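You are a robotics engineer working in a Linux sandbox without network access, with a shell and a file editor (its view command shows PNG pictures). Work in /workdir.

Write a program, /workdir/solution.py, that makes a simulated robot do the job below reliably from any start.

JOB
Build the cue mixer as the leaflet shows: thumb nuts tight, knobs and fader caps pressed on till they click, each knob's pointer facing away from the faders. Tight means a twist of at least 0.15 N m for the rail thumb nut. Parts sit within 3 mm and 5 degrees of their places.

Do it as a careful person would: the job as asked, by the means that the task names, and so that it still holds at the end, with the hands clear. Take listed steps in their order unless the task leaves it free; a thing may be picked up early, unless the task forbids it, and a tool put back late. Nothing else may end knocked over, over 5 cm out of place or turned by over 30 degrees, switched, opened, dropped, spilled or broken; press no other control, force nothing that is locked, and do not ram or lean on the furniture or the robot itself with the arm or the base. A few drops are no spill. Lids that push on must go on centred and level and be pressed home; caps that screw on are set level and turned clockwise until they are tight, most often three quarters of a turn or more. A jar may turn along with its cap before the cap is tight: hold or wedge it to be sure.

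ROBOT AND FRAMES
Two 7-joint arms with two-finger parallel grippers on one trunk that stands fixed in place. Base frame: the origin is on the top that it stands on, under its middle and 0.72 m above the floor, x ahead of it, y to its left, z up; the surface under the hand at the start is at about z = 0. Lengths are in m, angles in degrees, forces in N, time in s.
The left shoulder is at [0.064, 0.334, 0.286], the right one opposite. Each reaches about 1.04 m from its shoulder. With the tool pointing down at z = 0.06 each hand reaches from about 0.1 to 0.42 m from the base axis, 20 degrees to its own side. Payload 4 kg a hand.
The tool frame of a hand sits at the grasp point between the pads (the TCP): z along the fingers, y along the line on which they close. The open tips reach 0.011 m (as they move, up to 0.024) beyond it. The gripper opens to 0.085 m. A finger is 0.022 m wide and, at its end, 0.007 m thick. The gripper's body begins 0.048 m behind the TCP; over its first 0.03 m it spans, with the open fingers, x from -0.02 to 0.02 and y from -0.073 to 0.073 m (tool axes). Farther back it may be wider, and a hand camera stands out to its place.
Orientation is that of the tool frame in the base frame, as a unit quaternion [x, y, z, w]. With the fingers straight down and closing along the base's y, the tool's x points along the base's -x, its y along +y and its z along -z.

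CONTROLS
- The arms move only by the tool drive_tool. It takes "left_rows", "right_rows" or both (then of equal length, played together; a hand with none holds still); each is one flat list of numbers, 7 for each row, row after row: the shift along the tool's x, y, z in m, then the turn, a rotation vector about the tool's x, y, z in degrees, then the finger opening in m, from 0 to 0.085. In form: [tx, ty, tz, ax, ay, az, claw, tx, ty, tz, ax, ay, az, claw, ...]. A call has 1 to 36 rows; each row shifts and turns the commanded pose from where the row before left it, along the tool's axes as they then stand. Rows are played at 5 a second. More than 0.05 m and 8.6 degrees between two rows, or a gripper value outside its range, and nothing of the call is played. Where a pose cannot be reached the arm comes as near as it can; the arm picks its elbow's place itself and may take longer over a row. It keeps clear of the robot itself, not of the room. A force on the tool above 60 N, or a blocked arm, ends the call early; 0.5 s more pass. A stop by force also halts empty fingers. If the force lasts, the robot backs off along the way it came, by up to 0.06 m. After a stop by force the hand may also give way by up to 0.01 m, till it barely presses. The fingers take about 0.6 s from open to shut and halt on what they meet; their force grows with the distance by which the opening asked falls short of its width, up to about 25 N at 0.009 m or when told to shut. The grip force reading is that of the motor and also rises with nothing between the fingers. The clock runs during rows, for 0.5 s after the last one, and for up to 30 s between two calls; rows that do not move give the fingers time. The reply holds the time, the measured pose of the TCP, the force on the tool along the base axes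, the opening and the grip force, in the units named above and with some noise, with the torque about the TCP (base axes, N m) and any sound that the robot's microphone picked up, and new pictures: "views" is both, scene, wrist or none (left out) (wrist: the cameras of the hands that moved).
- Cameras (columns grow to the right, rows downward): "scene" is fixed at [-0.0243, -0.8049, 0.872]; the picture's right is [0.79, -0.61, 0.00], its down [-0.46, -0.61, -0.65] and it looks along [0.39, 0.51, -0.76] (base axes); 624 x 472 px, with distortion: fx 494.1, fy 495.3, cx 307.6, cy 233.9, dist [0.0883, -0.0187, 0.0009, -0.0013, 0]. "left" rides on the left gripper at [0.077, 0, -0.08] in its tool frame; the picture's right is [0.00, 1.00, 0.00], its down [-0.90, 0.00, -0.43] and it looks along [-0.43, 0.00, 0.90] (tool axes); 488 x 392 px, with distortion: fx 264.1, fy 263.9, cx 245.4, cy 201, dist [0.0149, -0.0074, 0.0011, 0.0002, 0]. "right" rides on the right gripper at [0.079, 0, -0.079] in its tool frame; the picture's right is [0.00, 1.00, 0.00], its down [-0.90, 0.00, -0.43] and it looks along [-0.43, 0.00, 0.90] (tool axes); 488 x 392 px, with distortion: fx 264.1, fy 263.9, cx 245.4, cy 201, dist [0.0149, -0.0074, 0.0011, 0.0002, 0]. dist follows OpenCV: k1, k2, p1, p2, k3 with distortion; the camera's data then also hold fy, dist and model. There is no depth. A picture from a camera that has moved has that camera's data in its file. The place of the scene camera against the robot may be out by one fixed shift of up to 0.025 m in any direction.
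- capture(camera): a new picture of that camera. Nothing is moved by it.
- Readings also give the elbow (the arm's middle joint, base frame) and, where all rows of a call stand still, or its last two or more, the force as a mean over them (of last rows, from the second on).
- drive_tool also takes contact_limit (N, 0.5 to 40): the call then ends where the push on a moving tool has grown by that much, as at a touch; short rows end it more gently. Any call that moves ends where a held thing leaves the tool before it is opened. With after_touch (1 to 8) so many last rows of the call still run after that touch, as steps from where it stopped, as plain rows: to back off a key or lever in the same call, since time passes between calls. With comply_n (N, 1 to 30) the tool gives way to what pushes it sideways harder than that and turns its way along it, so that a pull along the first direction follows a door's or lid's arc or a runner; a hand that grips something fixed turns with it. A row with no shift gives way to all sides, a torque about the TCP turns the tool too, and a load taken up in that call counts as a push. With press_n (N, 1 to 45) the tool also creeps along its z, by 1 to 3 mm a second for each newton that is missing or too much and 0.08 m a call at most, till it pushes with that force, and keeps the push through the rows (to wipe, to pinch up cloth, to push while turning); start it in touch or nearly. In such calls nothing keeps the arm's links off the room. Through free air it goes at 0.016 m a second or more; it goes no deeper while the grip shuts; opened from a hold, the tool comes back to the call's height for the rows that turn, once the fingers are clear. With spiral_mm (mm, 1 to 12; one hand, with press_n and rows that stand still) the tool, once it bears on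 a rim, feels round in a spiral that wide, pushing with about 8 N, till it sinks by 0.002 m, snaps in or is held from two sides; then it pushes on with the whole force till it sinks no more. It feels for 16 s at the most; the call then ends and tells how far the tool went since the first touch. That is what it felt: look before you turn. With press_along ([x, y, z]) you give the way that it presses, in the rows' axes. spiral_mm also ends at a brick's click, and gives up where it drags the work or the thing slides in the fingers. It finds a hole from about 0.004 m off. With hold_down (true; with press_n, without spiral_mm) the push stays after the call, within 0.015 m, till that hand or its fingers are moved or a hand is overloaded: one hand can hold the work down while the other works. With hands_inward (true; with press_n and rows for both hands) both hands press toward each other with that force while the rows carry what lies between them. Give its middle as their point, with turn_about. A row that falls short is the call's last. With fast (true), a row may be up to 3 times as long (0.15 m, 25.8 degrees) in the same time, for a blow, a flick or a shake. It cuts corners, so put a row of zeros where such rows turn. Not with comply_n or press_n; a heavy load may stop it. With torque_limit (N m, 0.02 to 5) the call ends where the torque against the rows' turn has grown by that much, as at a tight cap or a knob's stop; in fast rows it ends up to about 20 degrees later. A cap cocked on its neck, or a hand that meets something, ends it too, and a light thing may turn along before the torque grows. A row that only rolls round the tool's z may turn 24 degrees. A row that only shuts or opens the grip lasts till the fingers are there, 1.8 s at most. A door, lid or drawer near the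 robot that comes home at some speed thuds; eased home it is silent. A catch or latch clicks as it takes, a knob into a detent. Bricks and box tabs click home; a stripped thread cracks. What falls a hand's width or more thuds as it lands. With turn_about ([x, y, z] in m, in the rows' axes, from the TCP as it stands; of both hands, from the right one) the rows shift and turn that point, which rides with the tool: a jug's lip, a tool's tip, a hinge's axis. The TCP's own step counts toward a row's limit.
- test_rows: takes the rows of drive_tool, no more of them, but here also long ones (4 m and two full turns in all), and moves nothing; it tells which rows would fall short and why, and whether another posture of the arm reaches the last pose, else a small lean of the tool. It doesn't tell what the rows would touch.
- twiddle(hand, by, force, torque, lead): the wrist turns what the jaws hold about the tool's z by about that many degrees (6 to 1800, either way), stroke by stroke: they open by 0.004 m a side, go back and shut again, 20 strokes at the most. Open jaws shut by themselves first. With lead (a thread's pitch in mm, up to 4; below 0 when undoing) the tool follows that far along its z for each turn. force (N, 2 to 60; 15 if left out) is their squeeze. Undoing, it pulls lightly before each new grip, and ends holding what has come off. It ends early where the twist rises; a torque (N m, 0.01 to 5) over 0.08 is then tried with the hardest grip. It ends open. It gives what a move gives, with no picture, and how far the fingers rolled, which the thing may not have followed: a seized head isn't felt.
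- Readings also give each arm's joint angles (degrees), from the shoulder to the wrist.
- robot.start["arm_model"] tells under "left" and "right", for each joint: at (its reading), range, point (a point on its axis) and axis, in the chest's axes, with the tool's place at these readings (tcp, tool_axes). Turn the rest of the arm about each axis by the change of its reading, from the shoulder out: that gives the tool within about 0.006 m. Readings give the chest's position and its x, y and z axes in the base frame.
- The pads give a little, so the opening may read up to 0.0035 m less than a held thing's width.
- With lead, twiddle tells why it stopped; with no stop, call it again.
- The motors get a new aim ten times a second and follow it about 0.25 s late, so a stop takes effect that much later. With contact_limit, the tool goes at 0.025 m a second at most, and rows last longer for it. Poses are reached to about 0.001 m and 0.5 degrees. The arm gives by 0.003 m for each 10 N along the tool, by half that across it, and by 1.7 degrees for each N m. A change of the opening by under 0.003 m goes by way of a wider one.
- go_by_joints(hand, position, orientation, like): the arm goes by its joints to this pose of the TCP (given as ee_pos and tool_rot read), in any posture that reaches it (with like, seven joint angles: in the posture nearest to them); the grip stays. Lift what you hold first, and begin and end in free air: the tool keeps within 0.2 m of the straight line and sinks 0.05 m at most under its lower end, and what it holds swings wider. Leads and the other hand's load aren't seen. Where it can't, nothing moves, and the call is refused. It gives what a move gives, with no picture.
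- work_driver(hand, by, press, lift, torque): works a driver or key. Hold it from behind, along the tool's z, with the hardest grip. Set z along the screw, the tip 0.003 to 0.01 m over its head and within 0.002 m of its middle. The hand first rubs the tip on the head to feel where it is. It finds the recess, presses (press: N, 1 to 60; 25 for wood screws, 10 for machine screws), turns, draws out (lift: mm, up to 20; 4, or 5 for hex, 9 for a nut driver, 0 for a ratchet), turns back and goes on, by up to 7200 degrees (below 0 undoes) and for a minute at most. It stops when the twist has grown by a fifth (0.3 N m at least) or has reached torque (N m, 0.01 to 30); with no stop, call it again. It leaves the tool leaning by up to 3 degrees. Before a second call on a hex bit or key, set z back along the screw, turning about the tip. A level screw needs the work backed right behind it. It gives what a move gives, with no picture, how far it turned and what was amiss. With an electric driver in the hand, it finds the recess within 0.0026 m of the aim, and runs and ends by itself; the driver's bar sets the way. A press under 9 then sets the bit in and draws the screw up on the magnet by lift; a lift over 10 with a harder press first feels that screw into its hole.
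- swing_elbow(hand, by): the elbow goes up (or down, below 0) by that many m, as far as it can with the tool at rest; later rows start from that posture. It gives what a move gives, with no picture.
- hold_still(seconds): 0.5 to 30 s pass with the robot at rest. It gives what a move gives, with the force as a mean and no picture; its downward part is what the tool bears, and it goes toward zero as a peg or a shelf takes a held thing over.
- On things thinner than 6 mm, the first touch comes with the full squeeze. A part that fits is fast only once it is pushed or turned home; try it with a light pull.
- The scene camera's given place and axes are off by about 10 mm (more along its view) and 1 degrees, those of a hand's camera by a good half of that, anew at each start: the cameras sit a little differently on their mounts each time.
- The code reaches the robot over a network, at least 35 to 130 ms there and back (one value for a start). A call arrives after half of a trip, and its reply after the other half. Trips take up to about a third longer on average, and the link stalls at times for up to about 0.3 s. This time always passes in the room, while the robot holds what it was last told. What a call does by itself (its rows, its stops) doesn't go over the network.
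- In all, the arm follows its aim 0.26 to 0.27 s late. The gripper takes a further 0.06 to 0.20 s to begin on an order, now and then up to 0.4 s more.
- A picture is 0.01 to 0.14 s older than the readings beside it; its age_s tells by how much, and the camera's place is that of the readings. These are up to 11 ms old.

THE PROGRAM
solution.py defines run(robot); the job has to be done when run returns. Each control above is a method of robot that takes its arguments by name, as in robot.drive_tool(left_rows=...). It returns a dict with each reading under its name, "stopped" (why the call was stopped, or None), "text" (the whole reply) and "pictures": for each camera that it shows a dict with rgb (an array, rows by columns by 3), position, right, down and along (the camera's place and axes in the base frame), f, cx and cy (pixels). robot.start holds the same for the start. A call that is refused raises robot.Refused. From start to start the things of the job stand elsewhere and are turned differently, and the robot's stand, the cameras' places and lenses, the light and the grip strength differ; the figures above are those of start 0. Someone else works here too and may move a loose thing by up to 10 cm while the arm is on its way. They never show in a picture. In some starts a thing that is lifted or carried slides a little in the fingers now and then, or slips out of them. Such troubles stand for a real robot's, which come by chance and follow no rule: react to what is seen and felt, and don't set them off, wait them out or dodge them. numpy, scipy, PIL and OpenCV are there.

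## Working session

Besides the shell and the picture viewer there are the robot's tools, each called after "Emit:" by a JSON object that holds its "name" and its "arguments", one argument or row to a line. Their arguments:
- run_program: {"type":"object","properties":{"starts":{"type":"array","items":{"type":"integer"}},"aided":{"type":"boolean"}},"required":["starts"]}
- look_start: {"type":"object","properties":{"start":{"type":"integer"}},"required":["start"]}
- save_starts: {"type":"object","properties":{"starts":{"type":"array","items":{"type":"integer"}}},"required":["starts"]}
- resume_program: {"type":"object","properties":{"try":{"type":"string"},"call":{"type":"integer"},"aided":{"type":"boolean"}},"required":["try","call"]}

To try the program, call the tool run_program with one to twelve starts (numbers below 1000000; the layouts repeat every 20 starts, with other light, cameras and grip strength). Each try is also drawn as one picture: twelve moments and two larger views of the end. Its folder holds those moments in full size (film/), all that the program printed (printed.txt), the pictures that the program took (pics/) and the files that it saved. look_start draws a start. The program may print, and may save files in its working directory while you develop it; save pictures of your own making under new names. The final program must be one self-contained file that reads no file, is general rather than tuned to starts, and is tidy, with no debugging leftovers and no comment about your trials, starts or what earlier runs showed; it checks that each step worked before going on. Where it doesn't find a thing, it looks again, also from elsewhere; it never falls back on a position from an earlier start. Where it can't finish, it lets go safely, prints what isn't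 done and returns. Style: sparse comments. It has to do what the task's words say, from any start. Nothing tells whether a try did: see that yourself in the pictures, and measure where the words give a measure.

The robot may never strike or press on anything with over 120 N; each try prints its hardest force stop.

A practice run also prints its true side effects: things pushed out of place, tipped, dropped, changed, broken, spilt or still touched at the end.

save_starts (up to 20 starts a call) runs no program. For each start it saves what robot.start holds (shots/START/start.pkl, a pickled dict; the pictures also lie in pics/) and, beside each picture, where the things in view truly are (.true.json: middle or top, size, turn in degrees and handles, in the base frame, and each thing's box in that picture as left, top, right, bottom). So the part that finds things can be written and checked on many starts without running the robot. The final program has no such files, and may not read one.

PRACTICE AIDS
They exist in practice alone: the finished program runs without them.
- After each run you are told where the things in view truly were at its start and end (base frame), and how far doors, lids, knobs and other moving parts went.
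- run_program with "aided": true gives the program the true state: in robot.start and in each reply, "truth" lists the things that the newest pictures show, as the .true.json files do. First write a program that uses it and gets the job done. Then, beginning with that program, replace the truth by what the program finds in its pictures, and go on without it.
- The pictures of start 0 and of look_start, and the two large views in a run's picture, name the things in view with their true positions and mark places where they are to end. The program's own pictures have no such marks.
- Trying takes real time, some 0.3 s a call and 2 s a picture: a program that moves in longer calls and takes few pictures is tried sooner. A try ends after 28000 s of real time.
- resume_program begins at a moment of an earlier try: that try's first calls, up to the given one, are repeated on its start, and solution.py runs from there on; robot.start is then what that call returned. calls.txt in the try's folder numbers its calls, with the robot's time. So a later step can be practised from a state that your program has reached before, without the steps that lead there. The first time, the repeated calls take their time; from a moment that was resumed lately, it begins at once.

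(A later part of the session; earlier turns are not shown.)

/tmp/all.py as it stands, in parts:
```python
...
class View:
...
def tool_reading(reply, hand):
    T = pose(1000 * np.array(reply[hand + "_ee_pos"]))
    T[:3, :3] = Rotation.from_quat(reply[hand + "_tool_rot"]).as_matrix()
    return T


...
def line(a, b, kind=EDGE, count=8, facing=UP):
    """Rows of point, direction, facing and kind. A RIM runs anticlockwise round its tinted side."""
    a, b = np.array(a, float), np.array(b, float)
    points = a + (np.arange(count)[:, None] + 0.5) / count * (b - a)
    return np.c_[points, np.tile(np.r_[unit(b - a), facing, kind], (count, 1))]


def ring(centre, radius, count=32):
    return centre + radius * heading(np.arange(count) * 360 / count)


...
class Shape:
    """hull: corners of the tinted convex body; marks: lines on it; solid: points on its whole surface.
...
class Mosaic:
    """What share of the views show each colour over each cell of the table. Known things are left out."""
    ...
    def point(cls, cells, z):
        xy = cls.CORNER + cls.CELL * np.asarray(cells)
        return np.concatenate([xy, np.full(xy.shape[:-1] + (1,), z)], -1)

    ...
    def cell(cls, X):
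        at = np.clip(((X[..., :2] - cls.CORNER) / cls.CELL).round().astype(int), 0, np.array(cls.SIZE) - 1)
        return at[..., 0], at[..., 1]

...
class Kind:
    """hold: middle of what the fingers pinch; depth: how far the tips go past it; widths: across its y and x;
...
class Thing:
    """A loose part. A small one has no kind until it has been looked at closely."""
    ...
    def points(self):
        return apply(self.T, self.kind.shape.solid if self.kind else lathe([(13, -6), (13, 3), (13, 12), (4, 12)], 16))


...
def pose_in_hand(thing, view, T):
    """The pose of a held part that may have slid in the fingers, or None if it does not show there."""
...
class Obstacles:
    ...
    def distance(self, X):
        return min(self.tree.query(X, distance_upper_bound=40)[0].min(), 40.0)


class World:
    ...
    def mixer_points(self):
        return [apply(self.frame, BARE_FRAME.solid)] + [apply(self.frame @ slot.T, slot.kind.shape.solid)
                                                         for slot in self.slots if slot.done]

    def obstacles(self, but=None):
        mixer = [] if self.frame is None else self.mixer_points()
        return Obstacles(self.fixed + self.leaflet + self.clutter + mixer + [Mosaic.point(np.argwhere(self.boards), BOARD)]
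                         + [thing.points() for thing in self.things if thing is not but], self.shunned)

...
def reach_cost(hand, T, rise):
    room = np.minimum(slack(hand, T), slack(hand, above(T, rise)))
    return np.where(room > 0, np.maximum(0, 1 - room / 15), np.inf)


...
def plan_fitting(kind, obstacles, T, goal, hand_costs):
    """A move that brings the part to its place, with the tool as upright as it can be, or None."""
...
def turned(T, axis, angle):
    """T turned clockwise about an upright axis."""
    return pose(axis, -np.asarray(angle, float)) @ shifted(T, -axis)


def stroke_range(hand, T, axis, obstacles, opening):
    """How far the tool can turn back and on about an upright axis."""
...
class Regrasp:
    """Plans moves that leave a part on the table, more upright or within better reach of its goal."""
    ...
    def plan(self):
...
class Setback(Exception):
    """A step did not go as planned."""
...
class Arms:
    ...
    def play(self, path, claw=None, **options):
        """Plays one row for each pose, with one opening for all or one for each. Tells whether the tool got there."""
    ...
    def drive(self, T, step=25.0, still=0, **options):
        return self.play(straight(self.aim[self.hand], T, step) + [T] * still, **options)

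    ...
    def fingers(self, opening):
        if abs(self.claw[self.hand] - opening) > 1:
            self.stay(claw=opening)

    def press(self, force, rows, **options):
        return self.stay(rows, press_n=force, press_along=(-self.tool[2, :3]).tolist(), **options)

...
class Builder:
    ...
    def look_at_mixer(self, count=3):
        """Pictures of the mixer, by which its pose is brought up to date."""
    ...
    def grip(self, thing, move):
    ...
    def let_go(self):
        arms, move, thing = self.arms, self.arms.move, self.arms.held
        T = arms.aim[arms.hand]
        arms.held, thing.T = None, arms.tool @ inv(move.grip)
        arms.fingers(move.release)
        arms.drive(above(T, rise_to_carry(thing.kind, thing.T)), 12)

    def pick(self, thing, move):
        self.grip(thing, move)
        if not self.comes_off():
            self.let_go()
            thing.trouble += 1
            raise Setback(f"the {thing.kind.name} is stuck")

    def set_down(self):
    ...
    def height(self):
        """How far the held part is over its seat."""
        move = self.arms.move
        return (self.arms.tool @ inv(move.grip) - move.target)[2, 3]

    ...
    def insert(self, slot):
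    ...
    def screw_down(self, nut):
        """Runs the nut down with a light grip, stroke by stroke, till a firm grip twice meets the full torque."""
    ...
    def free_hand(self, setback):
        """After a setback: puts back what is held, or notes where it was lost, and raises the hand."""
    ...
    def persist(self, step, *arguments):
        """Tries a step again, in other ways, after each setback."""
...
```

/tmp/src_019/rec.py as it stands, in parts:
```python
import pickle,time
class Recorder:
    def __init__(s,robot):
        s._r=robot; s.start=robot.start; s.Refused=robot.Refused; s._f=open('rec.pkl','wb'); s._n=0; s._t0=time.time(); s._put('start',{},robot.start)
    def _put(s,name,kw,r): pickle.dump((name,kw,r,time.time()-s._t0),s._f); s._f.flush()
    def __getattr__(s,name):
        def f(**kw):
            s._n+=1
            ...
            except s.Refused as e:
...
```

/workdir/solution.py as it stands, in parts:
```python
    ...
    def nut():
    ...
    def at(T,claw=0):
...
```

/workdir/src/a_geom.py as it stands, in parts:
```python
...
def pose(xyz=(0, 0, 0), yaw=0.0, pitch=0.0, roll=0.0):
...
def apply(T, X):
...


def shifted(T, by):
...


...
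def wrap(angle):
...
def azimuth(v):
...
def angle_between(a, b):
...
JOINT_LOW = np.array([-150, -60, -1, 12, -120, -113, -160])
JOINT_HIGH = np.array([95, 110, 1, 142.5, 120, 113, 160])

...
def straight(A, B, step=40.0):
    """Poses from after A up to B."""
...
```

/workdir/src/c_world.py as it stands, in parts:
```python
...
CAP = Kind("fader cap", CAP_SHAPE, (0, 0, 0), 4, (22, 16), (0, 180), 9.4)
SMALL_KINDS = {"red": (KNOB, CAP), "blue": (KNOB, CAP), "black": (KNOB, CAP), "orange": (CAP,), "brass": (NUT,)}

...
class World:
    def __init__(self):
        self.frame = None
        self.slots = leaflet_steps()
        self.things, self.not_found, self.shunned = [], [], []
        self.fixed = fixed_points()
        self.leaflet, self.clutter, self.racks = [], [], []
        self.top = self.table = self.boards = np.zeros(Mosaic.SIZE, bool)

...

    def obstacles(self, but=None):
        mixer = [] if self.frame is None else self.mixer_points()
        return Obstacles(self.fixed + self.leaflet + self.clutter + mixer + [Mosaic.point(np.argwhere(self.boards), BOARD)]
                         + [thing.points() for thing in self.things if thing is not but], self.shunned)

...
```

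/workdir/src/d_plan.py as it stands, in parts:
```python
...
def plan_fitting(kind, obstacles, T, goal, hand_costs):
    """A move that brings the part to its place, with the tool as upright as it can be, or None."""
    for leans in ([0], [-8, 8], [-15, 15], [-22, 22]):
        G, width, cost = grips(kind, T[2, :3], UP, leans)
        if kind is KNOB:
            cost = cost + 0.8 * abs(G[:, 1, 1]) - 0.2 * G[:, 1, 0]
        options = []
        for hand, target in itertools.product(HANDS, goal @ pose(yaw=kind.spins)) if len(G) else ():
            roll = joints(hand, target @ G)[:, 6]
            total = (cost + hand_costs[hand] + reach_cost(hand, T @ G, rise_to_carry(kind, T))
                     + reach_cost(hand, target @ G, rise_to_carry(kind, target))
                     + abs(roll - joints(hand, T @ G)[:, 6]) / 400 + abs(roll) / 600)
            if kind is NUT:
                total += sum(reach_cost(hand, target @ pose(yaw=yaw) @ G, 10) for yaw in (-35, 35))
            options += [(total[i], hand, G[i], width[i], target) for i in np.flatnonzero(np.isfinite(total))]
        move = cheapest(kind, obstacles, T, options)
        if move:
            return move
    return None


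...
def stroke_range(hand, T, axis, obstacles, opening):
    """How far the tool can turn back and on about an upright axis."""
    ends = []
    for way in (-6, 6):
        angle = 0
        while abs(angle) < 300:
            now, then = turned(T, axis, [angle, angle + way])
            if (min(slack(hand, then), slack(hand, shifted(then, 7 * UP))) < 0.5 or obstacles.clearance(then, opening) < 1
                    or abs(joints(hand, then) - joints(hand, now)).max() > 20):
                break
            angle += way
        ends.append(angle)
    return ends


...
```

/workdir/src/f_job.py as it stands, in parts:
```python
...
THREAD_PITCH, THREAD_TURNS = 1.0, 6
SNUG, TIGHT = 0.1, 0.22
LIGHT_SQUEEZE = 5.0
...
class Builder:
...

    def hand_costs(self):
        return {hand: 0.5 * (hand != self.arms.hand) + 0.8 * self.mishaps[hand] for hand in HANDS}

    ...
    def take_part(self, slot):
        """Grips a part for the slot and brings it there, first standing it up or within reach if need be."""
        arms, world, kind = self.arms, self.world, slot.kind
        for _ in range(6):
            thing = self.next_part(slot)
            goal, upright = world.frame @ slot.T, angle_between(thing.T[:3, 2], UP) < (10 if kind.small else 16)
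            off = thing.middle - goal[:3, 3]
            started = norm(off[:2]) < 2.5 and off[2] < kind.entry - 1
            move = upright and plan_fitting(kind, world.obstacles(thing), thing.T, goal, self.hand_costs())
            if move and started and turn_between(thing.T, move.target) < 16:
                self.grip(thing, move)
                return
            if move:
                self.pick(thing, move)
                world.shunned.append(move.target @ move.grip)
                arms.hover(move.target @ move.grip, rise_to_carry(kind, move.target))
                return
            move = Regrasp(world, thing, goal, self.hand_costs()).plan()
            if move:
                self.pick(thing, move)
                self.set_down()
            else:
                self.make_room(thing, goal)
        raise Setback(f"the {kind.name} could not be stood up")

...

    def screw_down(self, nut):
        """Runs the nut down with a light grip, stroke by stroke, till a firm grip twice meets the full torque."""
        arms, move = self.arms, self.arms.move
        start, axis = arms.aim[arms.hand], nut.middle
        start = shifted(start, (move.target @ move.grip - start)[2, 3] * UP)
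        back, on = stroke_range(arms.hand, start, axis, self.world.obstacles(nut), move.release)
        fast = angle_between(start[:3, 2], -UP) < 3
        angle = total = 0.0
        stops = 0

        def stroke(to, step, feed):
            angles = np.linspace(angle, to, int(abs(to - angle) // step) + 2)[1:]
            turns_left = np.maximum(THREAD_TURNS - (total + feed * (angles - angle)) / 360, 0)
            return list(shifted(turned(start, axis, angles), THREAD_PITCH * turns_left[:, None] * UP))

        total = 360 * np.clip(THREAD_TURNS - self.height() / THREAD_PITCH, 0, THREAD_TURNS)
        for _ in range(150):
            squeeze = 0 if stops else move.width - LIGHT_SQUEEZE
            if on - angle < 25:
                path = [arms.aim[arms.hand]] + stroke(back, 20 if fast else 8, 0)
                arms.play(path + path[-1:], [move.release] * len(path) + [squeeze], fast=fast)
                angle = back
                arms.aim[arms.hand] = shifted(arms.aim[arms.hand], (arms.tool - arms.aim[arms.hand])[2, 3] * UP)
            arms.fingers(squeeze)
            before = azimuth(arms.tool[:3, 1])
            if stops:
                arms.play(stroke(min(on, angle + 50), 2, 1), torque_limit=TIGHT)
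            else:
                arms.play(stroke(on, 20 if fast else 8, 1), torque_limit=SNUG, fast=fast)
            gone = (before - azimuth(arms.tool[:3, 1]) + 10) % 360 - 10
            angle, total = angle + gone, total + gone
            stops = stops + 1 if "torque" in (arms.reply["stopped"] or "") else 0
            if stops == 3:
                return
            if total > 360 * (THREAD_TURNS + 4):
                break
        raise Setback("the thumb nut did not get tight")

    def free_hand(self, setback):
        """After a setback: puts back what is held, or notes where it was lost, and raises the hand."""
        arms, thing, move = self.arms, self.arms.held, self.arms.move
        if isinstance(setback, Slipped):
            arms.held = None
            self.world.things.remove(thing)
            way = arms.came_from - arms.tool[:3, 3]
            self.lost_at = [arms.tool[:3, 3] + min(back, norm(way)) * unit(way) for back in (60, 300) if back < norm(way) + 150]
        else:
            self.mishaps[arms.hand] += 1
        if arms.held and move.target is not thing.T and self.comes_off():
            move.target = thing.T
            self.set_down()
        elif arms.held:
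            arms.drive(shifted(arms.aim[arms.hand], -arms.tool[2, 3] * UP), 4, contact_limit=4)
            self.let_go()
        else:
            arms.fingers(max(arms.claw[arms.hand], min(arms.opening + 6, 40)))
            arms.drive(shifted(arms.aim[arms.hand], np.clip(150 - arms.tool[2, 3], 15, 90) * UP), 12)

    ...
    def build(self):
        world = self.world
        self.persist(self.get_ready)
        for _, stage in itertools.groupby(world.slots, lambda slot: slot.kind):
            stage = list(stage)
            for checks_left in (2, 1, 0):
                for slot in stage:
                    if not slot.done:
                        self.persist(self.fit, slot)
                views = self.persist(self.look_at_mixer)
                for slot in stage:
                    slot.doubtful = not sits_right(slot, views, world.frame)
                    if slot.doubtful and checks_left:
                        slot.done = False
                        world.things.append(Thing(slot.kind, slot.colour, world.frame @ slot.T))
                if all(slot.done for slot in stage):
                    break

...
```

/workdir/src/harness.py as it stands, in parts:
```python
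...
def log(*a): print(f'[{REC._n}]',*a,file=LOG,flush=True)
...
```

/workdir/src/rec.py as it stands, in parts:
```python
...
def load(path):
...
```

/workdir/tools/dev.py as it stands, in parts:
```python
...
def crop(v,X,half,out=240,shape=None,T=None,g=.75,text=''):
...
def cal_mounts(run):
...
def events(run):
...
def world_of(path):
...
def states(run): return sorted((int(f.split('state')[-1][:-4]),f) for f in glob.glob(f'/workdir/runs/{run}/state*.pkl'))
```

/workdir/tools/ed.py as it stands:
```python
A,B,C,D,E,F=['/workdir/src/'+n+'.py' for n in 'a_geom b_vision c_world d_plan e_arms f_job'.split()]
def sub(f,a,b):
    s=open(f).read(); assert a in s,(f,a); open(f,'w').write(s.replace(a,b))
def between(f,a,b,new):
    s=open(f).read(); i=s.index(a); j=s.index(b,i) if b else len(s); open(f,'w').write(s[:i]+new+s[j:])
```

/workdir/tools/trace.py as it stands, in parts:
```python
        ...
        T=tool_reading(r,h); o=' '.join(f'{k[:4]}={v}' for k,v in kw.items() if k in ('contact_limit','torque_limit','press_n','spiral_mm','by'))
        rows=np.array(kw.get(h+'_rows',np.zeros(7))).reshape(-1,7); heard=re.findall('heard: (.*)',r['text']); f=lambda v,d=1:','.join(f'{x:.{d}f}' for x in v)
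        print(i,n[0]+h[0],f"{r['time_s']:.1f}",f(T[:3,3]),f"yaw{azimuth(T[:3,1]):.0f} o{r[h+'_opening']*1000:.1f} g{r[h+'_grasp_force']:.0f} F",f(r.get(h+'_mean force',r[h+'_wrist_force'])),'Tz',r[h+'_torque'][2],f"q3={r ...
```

```bash
cd /workdir; cat > /tmp/n2.py <<'E'
import sys; sys.path.insert(0,'/workdir/tools')
from dev import *
for a in sys.argv[1:]:
    run,i,j=a.split(':'); R=rec.load('/workdir/runs/'+run); print(run)
    for k in range(int(i),int(j)):
        n,kw,r,t=R[k]
        if isinstance(r,str): print(k,r[:100]); continue
        h='left' if 'left_rows' in kw else 'right'; T=tool_reading(r,h); rows=np.array(kw[h+'_rows']).reshape(-1,7)
        print(k,len(rows),f"{r['time_s']:.0f}",apply(T,19*UP).round(1),np.round(r[h+'_wrist_force']),np.round(r[h+'_joint angles']).astype(int),(r['stopped'] or '')[:50],'M'*('measured' in r['text']))
E
python3 /tmp/n2.py 020_start49:211:229 020_start47:245:256 020_start52:233:240
```

```text
020_start49
211 12 602 [ 517.8 -372.5   67.2] [ 0. -0.  0.] [-5 50 -1 75  2 77  2] stopped in row 6 (right hand): the force on the to 
212 1 603 [ 517.8 -372.5   67.1] [-1.  0. -0.] [-5 50 -1 75  2 77  2]  
213 22 608 [ 517.4 -372.1   67. ] [-1.  1. -4.] [  4  29  18 126 -72  14 -97]  
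214 36 616 [ 516.7 -371.    69.4] [-0.  0.  1.] [  0  37 -15 106  45  47  57]  
215 9 619 [ 516.9 -372.2   69.8] [-0.  1.  0.] [-18  30 -22 125  72  16 100]  
216 36 627 [ 517.4 -372.9   67.6] [ 2. -1. -0.] [-11  35  14 110 -46  42 -61]  
217 7 629 [ 517.1 -372.4   67.4] [0. 1. 0.] [  5  29  18 126 -72  14 -97]  
218 36 637 [ 517.1 -371.2   68.8] [-1. -1. -0.] [  0  38 -14 106  44  47  57]  
219 9 640 [ 517.5 -372.1   69.7] [ 0. -1. -0.] [-18  30 -22 124  72  16 100]  
220 36 648 [ 517.8 -372.2   66.9] [4. 0. 2.] [-11  35  13 110 -47  42 -61]  
221 7 650 [ 517.5 -372.2   66.6] [1. 2. 3.] [  5  29  18 126 -72  14 -97]  
222 36 658 [ 516.3 -371.7   67.5] [0. 0. 1.] [  0  38 -14 106  45  47  57]  
223 9 661 [ 516.4 -371.7   67.6] [-1.  3. -1.] [-18  31 -21 124  73  16  99]  
224 36 669 [ 517.3 -372.9   65.7] [4. 2. 0.] [-12  35  13 111 -47  41 -60]  
225 7 671 [ 516.9 -372.3   65.7] [ 3.  1. -0.] [  5  29  18 126 -73  14 -97]  
226 36 679 [ 516.4 -371.3   67.3] [ 0. -1. -0.] [  0  38 -14 106  45  46  57]  
227 1 680 [ 517.4 -370.9   67.5] [4. 0. 1.] [  1  38 -14 106  45  46  56]  
228 row 1 steps farther than a row can; nothing moved
020_start47
245 12 703 [237.9 422.5  66.8] [ 0. -1.  1.] [-26  18   2 140   0  29   4] stopped in row 6 (left hand): the force on the too 
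246 1 704 [237.9 422.5  66.8] [-0.  1.  0.] [-26  18   2 140   0  29   4]  
247 4 706 [238.  422.8  66.8] [-2.  2. -0.] [-24  18  -3 141  10  28  18]  
248 11 710 [237.8 422.1  66.1] [-2.  3. -1.] [-26  18   8 142 -12  28 -13]  
249 9 713 [237.6 422.6  66.1] [-2.  4.  0.] [-24  18  -3 142  10  28  19]  
250 11 717 [237.8 422.1  66.5] [-4.  1.  0.] [-26  18   9 142 -12  28 -13]  
251 9 719 [237.5 422.6  66. ] [-2.  0.  3.] [-23  18  -2 142  10  28  19]  
252 11 724 [238.9 424.   65.9] [-2.  2.  0.] [-26  18  10 141 -13  29 -13]  
253 9 726 [239.7 422.4  65.4] [ 0. -1. -0.] [-23  18  -2 141   9  28  19]  
254 11 730 [238.3 423.3  65.4] [-2.  2.  0.] [-26  18  10 141 -14  29 -12]  
255 9 732 [238.7 422.7  65.4] [-1. -1. -0.] [-24  18  -3 141  10  28  18]  
020_start52
233 12 676 [245.2 404.   66.4] [-2.  0.  0.] [-21  18   2 141  -2  29   0] stopped in row 6 (left hand): the force on the too 
234 1 677 [245.3 404.   66.4] [-2.  1. -0.] [-21  18   2 141  -2  29   0]  
235 4 678 [245.4 404.5  66.5] [-3. -2. -2.] [-19  18  -3 141   8  28  14]  
236 9 682 [246.9 405.9  66.9] [-0. -1. -1.] [-22  18   7 141 -10  29 -12]  
237 7 684 [247.5 404.2  66.8] [ 0. -4.  3.] [-19  18  -3 141   8  28  15]  
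238 9 688 [246.6 405.5  66.5] [-1.  1.  0.] [-21  18   7 141 -10  29 -12]  
239 7 690 [247.3 404.1  66.3] [ 2. -2.  2.] [-19  18  -2 141   8  28  15]  
```

```bash
cd /workdir; python3 - <<'E'
import sys; sys.path.insert(0,'/workdir/tools')
from dev import *
m,F=cal_mounts('020_start45'); R=rec.load('/workdir/runs/020_start45')[:75]
vs=[View(h,r,m[h]) for n,kw,r,t in R[1:] if not isinstance(r,str) for h in r['pictures']][16:26]
vs.sort(key=lambda v:apply(inv(F),v.eye)[0]); print([apply(inv(F),v.eye).round() for v in vs])
S=Shape(None,[line((x,-20,38),(x,20,38),count=4) for x in (-3,3)],[np.ones((1,3))])
mont([crop(v,apply(F,(0,45,34)),50,360,S,F@pose((0,50,0)),g=.6) for v in [vs[0],vs[3],vs[5],vs[9]]],4,'my/z.png')
E
```

```text
[array([-188.,   -3.,  334.]), array([-186.,   -4.,  442.]), array([-138.,  118.,  457.]), array([-106.,  -85.,  360.]), array([  22., -101.,  289.]), array([ 59.,   9., 302.]), array([  70., -120.,  345.]), array([  93., -160.,  318.]), array([122., 216., 407.]), array([176.,  67., 318.])]
```

View /workdir/my/z.png

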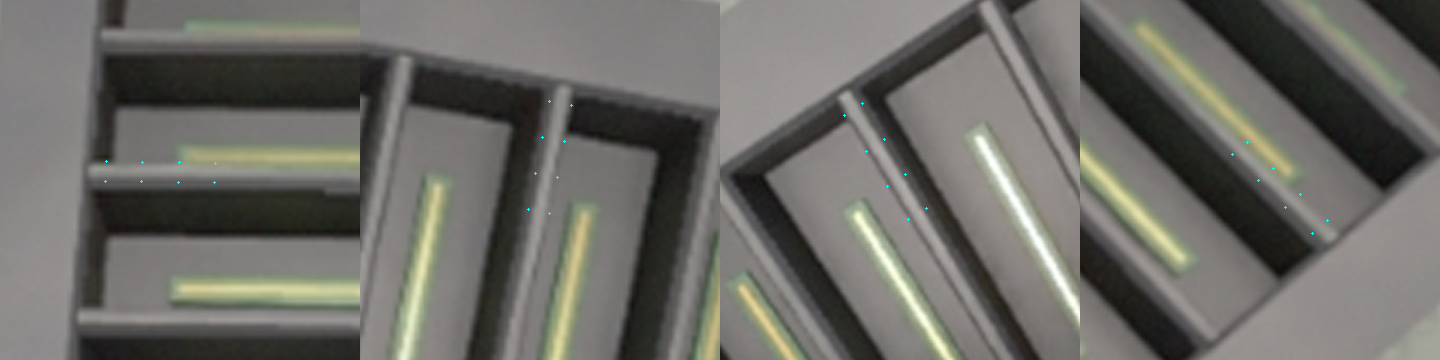

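```bash
cd /workdir; cp -r src /tmp/src_ctx_start; python3 - <<'E'
exec(open('tools/ed.py').read())
sub(A,"142.5, 120, 113, 160","141.5, 120, 113, 160")
sub(C,"""SMALL_KINDS = {""","""FRAME = Kind("frame", BARE_FRAME, (0, 0, 30), 6, (None, 3.5))
SMALL_KINDS = {""")
sub(C,"""    def obstacles(self, but=None):
        mixer = [] if self.frame is None else self.mixer_points()
""","""    def obstacles(self, but=None):
        mixer = [] if self.frame is None or (but and but.kind is FRAME) else self.mixer_points()
""")
sub(D,"for leans in ([0], [-8, 8], [-15, 15], [-22, 22]):","for leans in ([0], [-8, 8], [-15, 15], [-22, 22], [-30, 30]):")
sub(D,"""                total += sum(reach_cost(hand, target @ pose(yaw=yaw) @ G, 10) for yaw in (-35, 35))
""","""                stroke = 50 if leans[-1] < 30 else 25
                total += sum(reach_cost(hand, target @ pose(yaw=yaw) @ G, 10) for yaw in (-stroke, stroke))
""")
sub(D,"while abs(angle) < 300:","while abs(angle) < 126:")
sub(D,"7 * UP))) < 0.5 or","7 * UP))) < 0 or")
between(F,"    def screw_down(self, nut):","    def free_hand(",'''    def screw_down(self, nut):
        """Runs the nut down stroke by stroke till it resists three times, then twists it as hard as the pads can."""
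        arms, move = self.arms, self.arms.move
        start, axis = arms.tool, nut.middle
        start = shifted(start, (move.target @ move.grip - start)[2, 3] * UP)
        back, on = stroke_range(arms.hand, start, axis, self.world.obstacles(nut), move.release)
        fast = bool(angle_between(start[:3, 2], -UP) < 3)
        angle, total, stops = 0.0, 360 * np.clip(THREAD_TURNS - self.height() / THREAD_PITCH, 0, THREAD_TURNS), 0

        def stroke(to, step, feed):
            angles = np.linspace(angle, to, int(abs(to - angle) // step) + 2)[1:]
            turns_left = np.maximum(THREAD_TURNS - (total + feed * (angles - angle)) / 360, 0)
            return list(shifted(turned(start, axis, angles), THREAD_PITCH * turns_left[:, None] * UP))

        while total < 360 * (THREAD_TURNS + 3) and on - back > LAST_TWIST:
            firm = stops or total > 360 * (THREAD_TURNS + 0.7)
            squeeze = 0 if firm else move.width - LIGHT_SQUEEZE
            if on - angle < LAST_TWIST:
                path, angle = stroke(back, 20 if fast else 7.5, 0), back
                arms.play([arms.aim[arms.hand]] + path, move.release, fast=fast)
                arms.aim[arms.hand] = arms.tool
                path = straight(arms.tool, path[-1])
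                arms.play(path + path[-1:], [move.release] * len(path) + [squeeze])
            arms.fingers(squeeze)
            if stops == 3:
                arms.play(stroke(angle + LAST_TWIST, 3, 1))
                return
            if firm:
                arms.play(stroke(min(on, angle + 100), 3, 1), torque_limit=SNUG)
            else:
                arms.play(stroke(on, 20 if fast else 7.5, 1), torque_limit=SNUG, fast=fast)
            gone = wrap(azimuth(start[:3, 1]) - azimuth(arms.aim[arms.hand][:3, 1])) - angle
            angle, total = angle + gone, total + max(gone, 5)
            stops = stops + 1 if "torque" in (arms.reply["stopped"] or "") else 0
        raise Setback("the thumb nut did not get tight")

''')
sub(F,"SNUG, TIGHT = 0.1, 0.22","SNUG, LAST_TWIST = 0.1, 40")
sub(F,'''    def hand_costs(self):''','''    def draw_frame_clear(self):
        """Slides the empty frame a little by its middle wall if it leaves the hands no room beside an arm's base."""
        arms, world = self.arms, self.world
        frame = Thing(FRAME, "wood", world.frame)
        body, others = frame.points(), world.obstacles(frame)

        def gap(by):
            return min(norm((body + by - SHOULDER[hand])[:, :2], axis=1).min() for hand in HANDS)

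        def merit(by):
            return gap(by) + 2 * min(others.distance(body + by), 15) - world.boards[Mosaic.cell(body + by)].mean() * 4000

        if gap(0) > 110:
            return
        goal = shifted(world.frame, max([*ring(0 * UP, 40), *ring(0 * UP, 30)], key=merit))
        move = plan_fitting(FRAME, others, frame.T, goal, self.hand_costs())
        if move and not world.frame_drawn:
            self.grip(frame, move)
            arms.held, world.frame_drawn = None, True
            arms.drive(goal @ move.grip, 3, contact_limit=20)
            arms.fingers(move.release)
            arms.held = frame
            self.let_go()
            world.frame = pose(frame.middle * [1, 1, 0], azimuth(frame.T[:3, 0]))
            self.look_at_mixer()

    def hand_costs(self):''')
sub(C,"        self.frame = None\n","        self.frame, self.frame_drawn = None, False\n")
sub(F,"        self.persist(self.get_ready)\n","        self.persist(self.get_ready)\n        self.persist(self.draw_frame_clear)\n")
sub(F,"""            move = Regrasp(world, thing, goal, self.hand_costs()).plan()
            if move:
                self.pick(thing, move)
                self.set_down()
            else:""","""            place_is_free = plan_fitting(kind, world.obstacles(thing), goal, goal, self.hand_costs())
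            move = place_is_free and Regrasp(world, thing, goal, self.hand_costs()).plan()
            if move:
                self.pick(thing, move)
                self.set_down()
            else:""")
E
sed -n '/DONE black knob at (22, 57)/,/DONE red fader/p' runs/020_start46/log.txt | cut -c1-150; grep -n "hold\|DOUBT\|STUCK" runs/020_start49/log.txt
```

```text
[452] DONE black knob at (22, 57) 1323.1 real 1312
[461] inspect red True knob [276. -42.  18.] 0
[461] pick left lean 0 open 12 to [496. 305.  52.]
[470] hold True [-0. -0.  0.] 7.1 0
[473] push True calls 3 h -1.4
[475] DONE red knob at (-66, 22) 1378.6 real 1380
[483] inspect blue True knob [237. 133.   9.] 0
[483] pick left lean 0 open 8 to [452. 306.  52.]
[485]   ! grip Setback the fingers did not get down to the part
[485]   ! take_part Setback the fingers did not get down to the part
[485]   ! fit Setback the fingers did not get down to the part
[485] free_hand
[494] inspect blue True knob [238. 134.   9.] 0
[494] pick left lean 0 open 8 to [452. 306.  52.]
[497]   ! grip Setback the fingers did not get down to the part
[497]   ! take_part Setback the fingers did not get down to the part
[497]   ! fit Setback the fingers did not get down to the part
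[497] free_hand
[506] inspect blue True knob [238. 133.   9.] 0
[506] pick left lean 0 open 12 to [452. 306.  52.]
[511]   ! grip Setback the fingers did not get down to the part
[511]   ! take_part Setback the fingers did not get down to the part
[511]   ! fit Setback the fingers did not get down to the part
[511] free_hand
[520] inspect blue True knob [238. 134.   9.] 0
[520] pick left lean 0 open 12 to [452. 306.  52.]
[530] hold True [-0.  0. -0.] 13.5 0
[533] push True calls 3 h -0.6
[535] DONE blue knob at (-22, 22) 1568.2 real 1574
[541] inspect black True knob [ 303. -168.    9.] 0
[541] pick left lean 0 open 12 to [408. 308.  52.]
[552] push True calls 2 h -0.8
[554] DONE black knob at (22, 22) 1611.7 real 1624
[560] mixer [430.55 328.83] 177.9
[560] DOUBT blue knob at (-22, 22) 0.81 [-0.38  0.18  0.12] 10.0
[566] inspect blue True knob [451. 306.  52.] 0
[566] pick left lean 0 open 12 to [452. 306.  52.]
[572] hold True [ 0. -0.  0.] -7.2 0
[576] push False calls 4 h -7.1
[577] STUCK
[579] DONE blue knob at (-22, 22) 1654.6 real 1682
[585] mixer [430.38 328.95] 177.86
[585] DOUBT blue knob at (-22, 22) 0.87 [-0.12  0.46 -0.51] 5.9
[591] inspect blue True knob [451. 306.  52.] 0
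[591] pick left lean 0 open 12 to [452. 306.  52.]
[598] hold True [-0.  0.  0.] -3.1 0
[602] push False calls 4 h -7.1
[603] STUCK
[605] DONE blue knob at (-22, 22) 1699.2 real 1747
[611] mixer [430.46 329.03] 177.88
[611] DOUBT blue knob at (-22, 22) 0.85 [-0.12  0.27  0.01] 7.1
[618] inspect red True fader cap [ 98. 163.   7.] 0
[618] pick left lean 22 open 12 to [498. 374.  48.]
[630] push True calls 3 h 0.8
[632] DONE red fader cap at (-66, -47) 1775.6 real 1830
9:[88] hold True [-0.3 -0.5  1.1] -0.2 1
82:[486] hold True [-0. -0.  0.] 1.0 0
92:[534] hold True [-0. -0.  0.] -5.6 0
110:[621] hold False [0. 0. 0.] -0.0 0
112:[632] hold False [ 0. -0.  0.] -0.0 0
117:[654] hold True [-0.2  0.  -2.9] 0.0 0
```

```bash
cd /workdir; python3 tools/trace.py 020_start46:484-487,496-497,510-511,522-535,567-579; cat > tools/knobs.py <<'E'
import sys; sys.path.insert(0,'/workdir/tools')
from dev import *
# for each knob hold: truth yaw minus (expected, corrected) yaw, and the final error
for run in sys.argv[1:]:
    run=run.split('/')[-1]; R=rec.load('/workdir/runs/'+run); out=[]
    def truth(n,at,name,d=8):
        L=[x for x in R[n][2].get('truth',[]) if name in x['name'] and norm(np.array(x['centre'])[:2]*1000-at[:2])<d] if not isinstance(R[n][2],str) else []
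        return L[0] if L else None
    for e in events(run):
        if e['tag']=='pick' and e['kind']=='knob': t=truth(e['n'],e['T'][:3,3],'knob'); p=t and wrap(t['yaw']-azimuth(e['T'][:3,0]))
        if e['tag']=='pick': h=e['hand']
        if e['tag']=='hold' and e['kind']=='knob':
            tool=tool_reading(R[e['n']][2],h); a,b=tool@inv(e['grip']),tool@inv(e['after']); t=truth(e['n'],a[:3,3],'knob')
            fin=[(truth(n,a[:3,3],'knob'),truth(n,a[:3,3],'frame',200)) for n in range(e['n']+3,len(R))]; fin=[wrap(k['yaw']-f['yaw']) for k,f in fin if k and f]
            f=lambda v:'-' if v is None else f'{v:.0f}'
            out.append(f"p{f(p)} h{f(t and wrap(t['yaw']-azimuth(a[:3,0])))} est{wrap(azimuth(b[:3,0])-azimuth(a[:3,0])):.1f} end{f(fin[0] if fin else None)}")
    print(run[4:],' | '.join(out))
E
python3 tools/knobs.py runs/020_start{46,47,49,50,52}
```

```text
== 020_start46
484 gl 1396.4 237.0,133.4,107.3 yaw146 o26.4 g0 F 0.4,0.7,-0.6 Tz 0.02 q3=-0   
485 dl 1400.4 236.8,133.0,32.8 yaw146 o26.4 g0 F -1.1,0.1,0.2 Tz 0.02 q3=-1 cont=5 row 16: the force on the tool changed by as much as was asked 
486 dl 1401.5 236.8,133.0,32.7 yaw146 o31.7 g0 F 0.1,0.2,0.2 Tz 0.0 q3=-1   
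487 dl 1403.7 235.2,133.9,123.5 yaw146 o31.7 g0 F 0.1,-0.2,-0.3 Tz 0.02 q3=-2   
496 gl 1444.6 237.5,134.5,106.7 yaw-40 o31.7 g0 F 0.2,0.7,-0.9 Tz 0.0 q3=-1   
497 dl 1448.7 237.9,135.0,32.7 yaw-40 o26.1 g0 F -1.3,0.9,1.2 Tz -0.01 q3=0 cont=5 row 16: the force on the tool changed by as much as was asked 
510 gl 1496.7 237.6,133.6,106.8 yaw-180 o32.1 g0 F -0.2,0.5,-0.5 Tz 0.02 q3=-3   
511 dl 1500.7 237.9,133.6,32.4 yaw-179 o30.5 g0 F 0.3,0.3,0.6 Tz 0.0 q3=-1 cont=5 row 16: the force on the tool changed by as much as was asked 
522 gl 1544.8 237.5,134.0,106.6 yaw-131 o36.4 g0 F -1.2,0.8,0.1 Tz 0.04 q3=-1   
523 dl 1548.6 237.0,133.9,28.7 yaw-131 o30.7 g0 F -0.2,0.9,0.2 Tz 0.0 q3=-1 cont=5  
524 dl 1549.9 237.1,134.0,28.9 yaw-131 o17.8 g17 F 0.1,0.0,-0.1 Tz -0.01 q3=-1   
525 dl 1551.9 237.0,134.3,107.2 yaw-131 o17.8 g17 F -0.6,-0.2,0.0 Tz -0.03 q3=-2   
526 gl 1554.7 451.5,306.6,107.0 yaw-96 o17.8 g17 F -0.2,0.2,0.4 Tz 0.01 q3=2   
527 dl 1556.0 451.4,306.2,107.1 yaw-96 o17.8 g28 F -0.1,-0.1,0.1 Tz 0.04 q3=1   
528 dl 1557.5 451.1,306.5,86.8 yaw-96 o17.8 g29 F -0.1,0.2,-0.2 Tz 0.01 q3=1 cont=3.5  
529 dl 1559.5 451.4,306.4,79.1 yaw-96 o17.8 g29 F 0.4,2.9,0.6 Tz 0.0 q3=1 cont=3.5  
530 dl 1560.3 451.3,306.4,78.8 yaw-96 o17.8 g29 F 0.6,2.3,0.3 Tz 0.01 q3=1   PIC
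531 dl 1561.4 451.2,306.2,78.4 yaw-110 o17.8 g29 F -0.9,2.4,0.5 Tz 0.0 q3=-2 cont=3.5  
532 dl 1563.7 451.1,306.4,72.5 yaw-110 o17.8 g29 F -0.6,0.3,-0.9 Tz -0.02 q3=-3 cont=3.5 row 8: the force on the tool changed by as much as was asked 
533 dl 1565.5 451.7,306.5,71.6 yaw-110 o17.8 g30 F -3.7,0.6,15.7 Tz 0.0 q3=-3 pres=18 snap  
534 dl 1567.0 451.2,305.1,72.0 yaw-110 o22.0 g0 F -0.9,-2.1,0.5 Tz 0.02 q3=-3   
535 dl 1568.2 451.5,307.2,99.2 yaw-110 o23.1 g0 F 0.3,0.4,-0.2 Tz 0.0 q3=-3  pop  
567 gl 1638.6 451.5,306.1,107.3 yaw173 o26.3 g0 F -1.1,0.9,-0.2 Tz 0.0 q3=-0   
568 dl 1640.6 452.7,305.5,71.1 yaw173 o30.2 g0 F 0.3,0.6,-0.3 Tz -0.01 q3=-1 cont=5  
569 dl 1641.9 451.8,306.2,71.3 yaw173 o18.3 g17 F -1.5,-0.1,0.8 Tz 0.02 q3=-0  snap  
570 dl 1643.2 451.8,306.3,71.3 yaw173 o18.3 g29 F -2.6,0.4,0.7 Tz -0.02 q3=-0   
571 dl 1644.7 451.9,306.7,71.2 yaw-176 o18.3 g28 F -0.7,-0.2,-0.1 Tz -0.05 q3=2 cont=3.5 row 2: the force on the tool changed by as much as was asked 
572 dl 1645.5 451.9,306.7,71.2 yaw-176 o18.3 g29 F -1.1,0.5,0.1 Tz -0.05 q3=2   PIC
573 dl 1646.4 452.0,306.2,71.2 yaw-168 o18.4 g29 F 0.6,0.8,-0.2 Tz -0.15 q3=4 cont=3.5  
574 dl 1647.3 451.9,306.2,71.2 yaw-168 o18.4 g28 F 2.7,0.1,1.7 Tz -0.16 q3=4 cont=3.5  
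575 dl 1649.1 451.9,306.2,71.1 yaw-168 o18.4 g29 F -1.1,-0.3,16.1 Tz -0.07 q3=4 pres=18  
576 dl 1650.9 452.1,306.2,65.1 yaw-168 o18.4 g29 F -3.5,-0.2,23.6 Tz 0.02 q3=4 pres=28  
577 dl 1652.0 451.6,306.2,65.2 yaw-168 o18.4 g29 F 0.2,-0.1,1.1 Tz -0.01 q3=4 cont=5.5 pop row 2: the force on the tool changed by as much as was asked 
578 dl 1653.2 451.0,306.4,65.9 yaw-168 o26.9 g0 F 0.2,0.0,0.1 Tz -0.02 q3=4   
579 dl 1654.6 451.3,304.7,108.2 yaw-168 o26.9 g0 F 0.2,0.1,0.3 Tz -0.02 q3=4   
start46 p0 h0 est1.8 end-2 | p1 h1 est0.9 end0 | p-0 h-1 est0.6 end-1 | p0 h8 est7.1 end1 | p2 h3 est13.5 end-10 | p- h- est0.8 end- | p2 h-5 est-7.2 end-6 | p1 h-7 est-3.1 end-7
start47 p-1 h-1 est-0.6 end0 | p1 h0 est-0.1 end0 | p1 h2 est1.0 end1 | p-0 h1 est0.1 end1 | p-1 h-1 est-0.1 end-1 | p-0 h0 est0.8 end0
start49 p-1 h-0 est0.7 end-1 | p2 h2 est1.0 end1 | p- h- est0.3 end- | p-0 h-0 est-5.6 end5 | p-1 h-1 est-0.4 end0 | p-0 h0 est-0.4 end0
start50 p0 h1 est0.1 end1 | p1 h-0 est0.5 end0 | p- h- est0.1 end- | p-0 h-0 est0.0 end0 | p1 h1 est1.2 end0 | p-1 h-1 est-0.6 end0
start52 p1 h0 est0.2 end0 | p-2 h-3 est-0.2 end-3 | p-1 h-1 est-0.4 end-1 | p-0 h0 est0.1 end0 | p-0 h0 est-0.3 end0 | p- h- est-0.1 end-
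```

```bash
cd /workdir; cat > /tmp/k1.py <<'E'
import sys; sys.path.insert(0,'/workdir/tools')
from dev import *
ims=[]
for run,ns in (('020_start46',(470,530)),('020_start49',(534,486))):
    m,F=cal_mounts(run); R=rec.load('/workdir/runs/'+run)
    for e in events(run):
        if e['tag']=='hold' and e['n'] in ns:
            r=R[e['n']][2]; h=list(r['pictures'])[0]; v=View(h,r,m[h]); T=v.tool@inv(e['grip']); S=pose_in_hand(Thing(KNOB,e['colour'],T),v,T)
            print((inv(v.tool)@S-inv(v.tool)@T)[:3,3])
            ims+= [crop(v,T[:3,3],20,260),crop(v,T[:3,3],20,260,POINTER,S)]
    if run[-1]=='6':
        W=world_of(dict(states(run))[475]); r=R[483][2]; h=list(r['pictures'])[0]; v=View(h,r,m[h]); P=Mosaic.point(np.argwhere(W.boards),9)
        S=Shape(None,[np.c_[P,np.tile([1,0,0,0,0,1,1],(len(P),1))]],[P]); extra=crop(v,(237,133,9),60,260,S,np.eye(4))
mont(ims+[extra],5,'my/z.png')
E
python3 /tmp/k1.py
```

```text
[-0.01  0.05 -1.87]
[0.02 0.19 1.81]
[ 0.01  0.07 -0.64]
[0.02 0.11 0.29]
```

View /workdir/my/z.png

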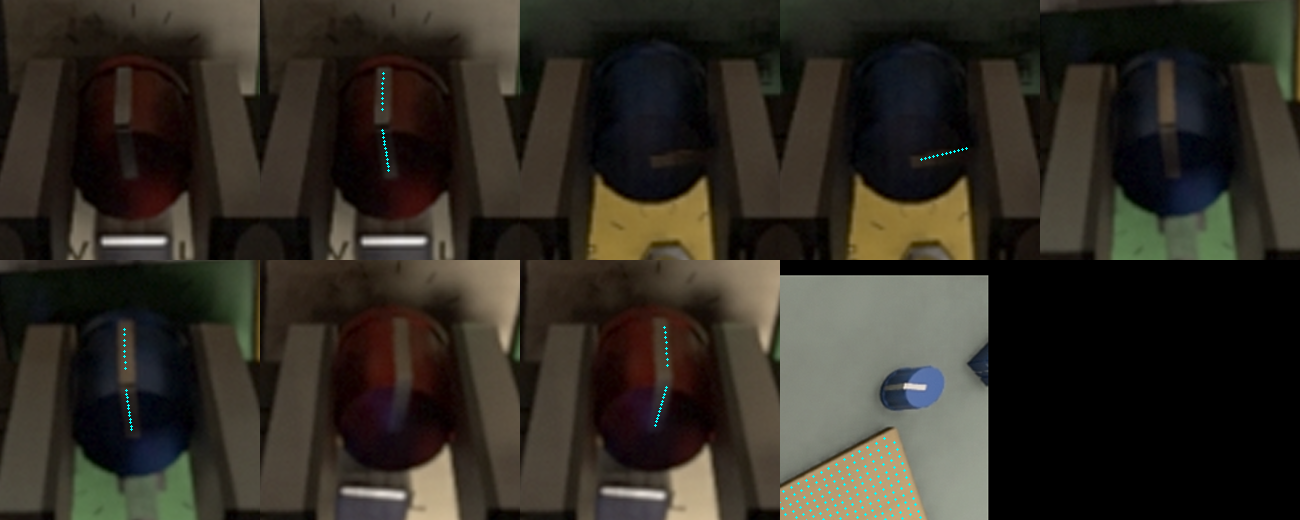

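```bash
cd /workdir; cat > tools/sounds.py <<'E'
import sys; sys.path.insert(0,'/workdir/tools')
from dev import *
import re
for run in sys.argv[1:]:
    run=run.split('/')[-1]; R=rec.load('/workdir/runs/'+run); out=[]
    for i,(n,kw,r,t) in enumerate(R):
        if isinstance(r,str): continue
        for s in re.findall('heard: (.*)',r['text']): out.append(f"{i}{'p' if 'press_n' in kw else ''}:{s.replace('snap','S')}")
    print(run,*out)
E
python3 tools/sounds.py runs/019* runs/020*; python3 - <<'E'
import sys; sys.path.insert(0,'/workdir/tools')
from dev import *
R=rec.load('/workdir/runs/020_start46'); print(R[535][2]['text'][-900:]); print(list(R[535][2]))
E
python3 tools/trace.py 020_start46:592-605
```

```text
019_start41 528:S 552:S 569:S 587:S 606:S 630:S 655p:S 758p:S 776p:S 796p:S
019_start42 779:S 801p:S 1498:thud, thud 1524p:S 1541:S 1880p:S 2095p:S 2113p:S
019_start43 468:S 491:S 515:S 539:S 559p:S 577:S 602p:S 620p:S 717p:S 735p:S
019_start44 210:thud
020_start45
020_start46 395p:S 425:S 450:S 473p:S 533p:S 535:pop 552:S 569:S 577:pop 594:S 603:pop 630p:S 664p:S 686p:S 709p:S
020_start47 573:S 600:S 627:S 653:S 675:S 697:S 723p:S 756p:S 776p:S 829p:S
020_start48
020_start49 460:S 488:S 516:S 536:S 556:S 579:S 604p:S 635p:S 657p:S 677p:S
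020_start50 401:S 428:S 448:S 467:S 486:S 541:S 566p:S 586p:S 606p:S 637p:S
020_start51
020_start52 436:S 465:S 494:S 513:S 532:S 554p:S 590p:S 615p:S 637p:S 667p:S
time_s: 1568.2
left_ee_pos: [0.4515, 0.3072, 0.0992]
left_tool_rot: [0.985, -0.172, -0.001, 0.001]
left_wrist_force: [0.3, 0.4, -0.2]
left_torque: [0.01, 0.02, 0.0]
left_opening: 0.0231
left_grasp_force: 0.1
left_joint angles: [1.0, 28.3, -2.9, 113.6, 2.2, 38.2, 14.5]
left_elbow: [0.2584, 0.3332, 0.6575]
right_ee_pos: [0.0243, -0.6682, 0.36]
right_tool_rot: [-0.668, 0.744, -0.001, 0.0]
right_wrist_force: [1.0, 0.9, 0.9]
right_torque: [0.01, 0.0, 0.0]
right_opening: 0.0264
right_grasp_force: 0.1
right_joint angles: [-87.2, 3.5, 9.8, 93.1, -0.7, 83.3, 0.9]
right_elbow: [0.0549, -0.3567, 0.7064]
left joints allow a turn about the tool's z of: [220.0, -260.0]
chest position: [-0.0001, 0.0, 0.286]
chest axes: [[1.0, 0.0, 0.0], [0.0, 1.0, 0.0], [0.0, 0.0, 1.0]]
heard: pop
['stopped', 'text', 'time_s', 'left_ee_pos', 'left_tool_rot', 'left_wrist_force', 'left_torque', 'left_opening', 'left_grasp_force', 'left_joint angles', 'left_elbow', 'right_ee_pos', 'right_tool_rot', 'right_wrist_force', 'right_torque', 'right_opening', 'right_grasp_force', 'right_joint angles', 'right_elbow', "left joints allow a turn about the tool's z of", 'chest position', 'chest axes', 'heard', 'truth', 'pictures']
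== 020_start46
592 gl 1682.4 451.5,305.9,107.1 yaw179 o26.9 g0 F 0.0,1.1,0.5 Tz 0.02 q3=-1   
593 dl 1684.5 450.7,305.6,71.9 yaw179 o30.8 g0 F 1.3,-0.7,-0.1 Tz -0.02 q3=-2 cont=5  
594 dl 1685.7 451.7,305.5,72.2 yaw179 o17.8 g17 F 1.6,-0.3,-0.1 Tz 0.02 q3=-2  snap  
595 dl 1687.1 451.6,305.4,72.2 yaw179 o17.8 g29 F 2.5,-0.9,-0.1 Tz -0.07 q3=-1   
596 dl 1687.9 451.8,305.9,72.2 yaw-175 o17.8 g28 F 2.6,-1.9,0.7 Tz -0.15 q3=0 cont=3.5  
597 dl 1688.7 451.7,305.9,72.2 yaw-175 o17.8 g29 F 1.7,-1.6,0.0 Tz -0.18 q3=0 cont=3.5  
598 dl 1689.6 451.7,305.9,72.2 yaw-175 o17.8 g29 F 2.1,-1.7,-0.3 Tz -0.15 q3=0   PIC
599 dl 1690.8 451.9,305.8,72.1 yaw-172 o18.2 g28 F 1.9,0.2,-0.3 Tz 0.11 q3=1 cont=3.5 row 1: the force on the tool changed by as much as was asked 
600 dl 1691.9 451.9,305.7,72.1 yaw-172 o18.2 g29 F 2.3,-1.0,1.3 Tz -0.15 q3=1 cont=3.5  
601 dl 1693.7 451.9,305.8,72.0 yaw-172 o18.2 g29 F -1.4,-0.8,16.7 Tz -0.06 q3=1 pres=18  
602 dl 1695.5 452.0,305.9,65.1 yaw-171 o18.2 g29 F -3.6,-0.7,23.3 Tz -0.02 q3=1 pres=28  
603 dl 1696.6 451.5,306.0,65.2 yaw-171 o18.2 g29 F 2.7,-0.3,-0.1 Tz 0.03 q3=1 cont=5.5 pop row 2: the force on the tool changed by as much as was asked 
604 dl 1697.8 450.7,306.6,64.7 yaw-171 o27.4 g0 F 0.6,-0.7,1.9 Tz 0.04 q3=1   
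605 dl 1699.2 450.2,304.9,106.9 yaw-171 o26.5 g0 F -0.5,-0.3,0.1 Tz -0.01 q3=1   
```

```bash
cd /workdir; cat > solution.py <<'E'
import sys; sys.path.insert(0,'/workdir/src')
import harness,re
from harness import *
def run(robot):
    b=start(robot); A=b.arms; h=A.hand='left'; A.claw[h]=0; home=A.tool.copy()
    def show(tag):
        r=A.reply; L=[x for x in r.get('truth',[]) if 'knob' in x['name'] and norm(np.array(x['centre'][:2])*1000-home[:2,3])<10]
        log(tag,(A.tool-home)[:3,3].round(1),np.round(r.get(h+'_mean force',r[h+'_wrist_force']),1),r.get('heard') or '',(L[0]['centre'][2],L[0]['yaw']) if L else '')
        return r.get('heard') or ''
    def go(by,tag,**k): A.drive(shifted(A.aim[h],by),1,still=4,**k); return show(tag)
    def pull():
        for i in range(16):
            if 'pop' in go(.6*UP,'pull'): break
    def push():
        for i in range(16):
            if 'snap' in go(-.6*UP,'push'): break
    go(0*UP,'start',views='wrist'); pull(); go(1*UP,'up',views='wrist'); push()
    for d in ([2,0,0],[-4,0,0],[2,2,0],[0,-4,0],[0,2,0]): go(np.array(d),'side')
    A.press(18,6); show('press18'); A.drive(shifted(A.aim[h],20*UP),1.5,contact_limit=5.5); show('pulltest')
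    A.press(18,6); show('press18'); go(0*UP,'still'); go(0*UP,'still'); A.fingers(26); show('open'); A.drive(home); A.fingers(0); show('shut')
    for i in range(3): A.play(list(turned(A.aim[h],home[:3,3],[3,6,6,6])),views='wrist'); show('twist')
    pull()
    print(open('log.txt').read())
E
```

```text
(no output)
```

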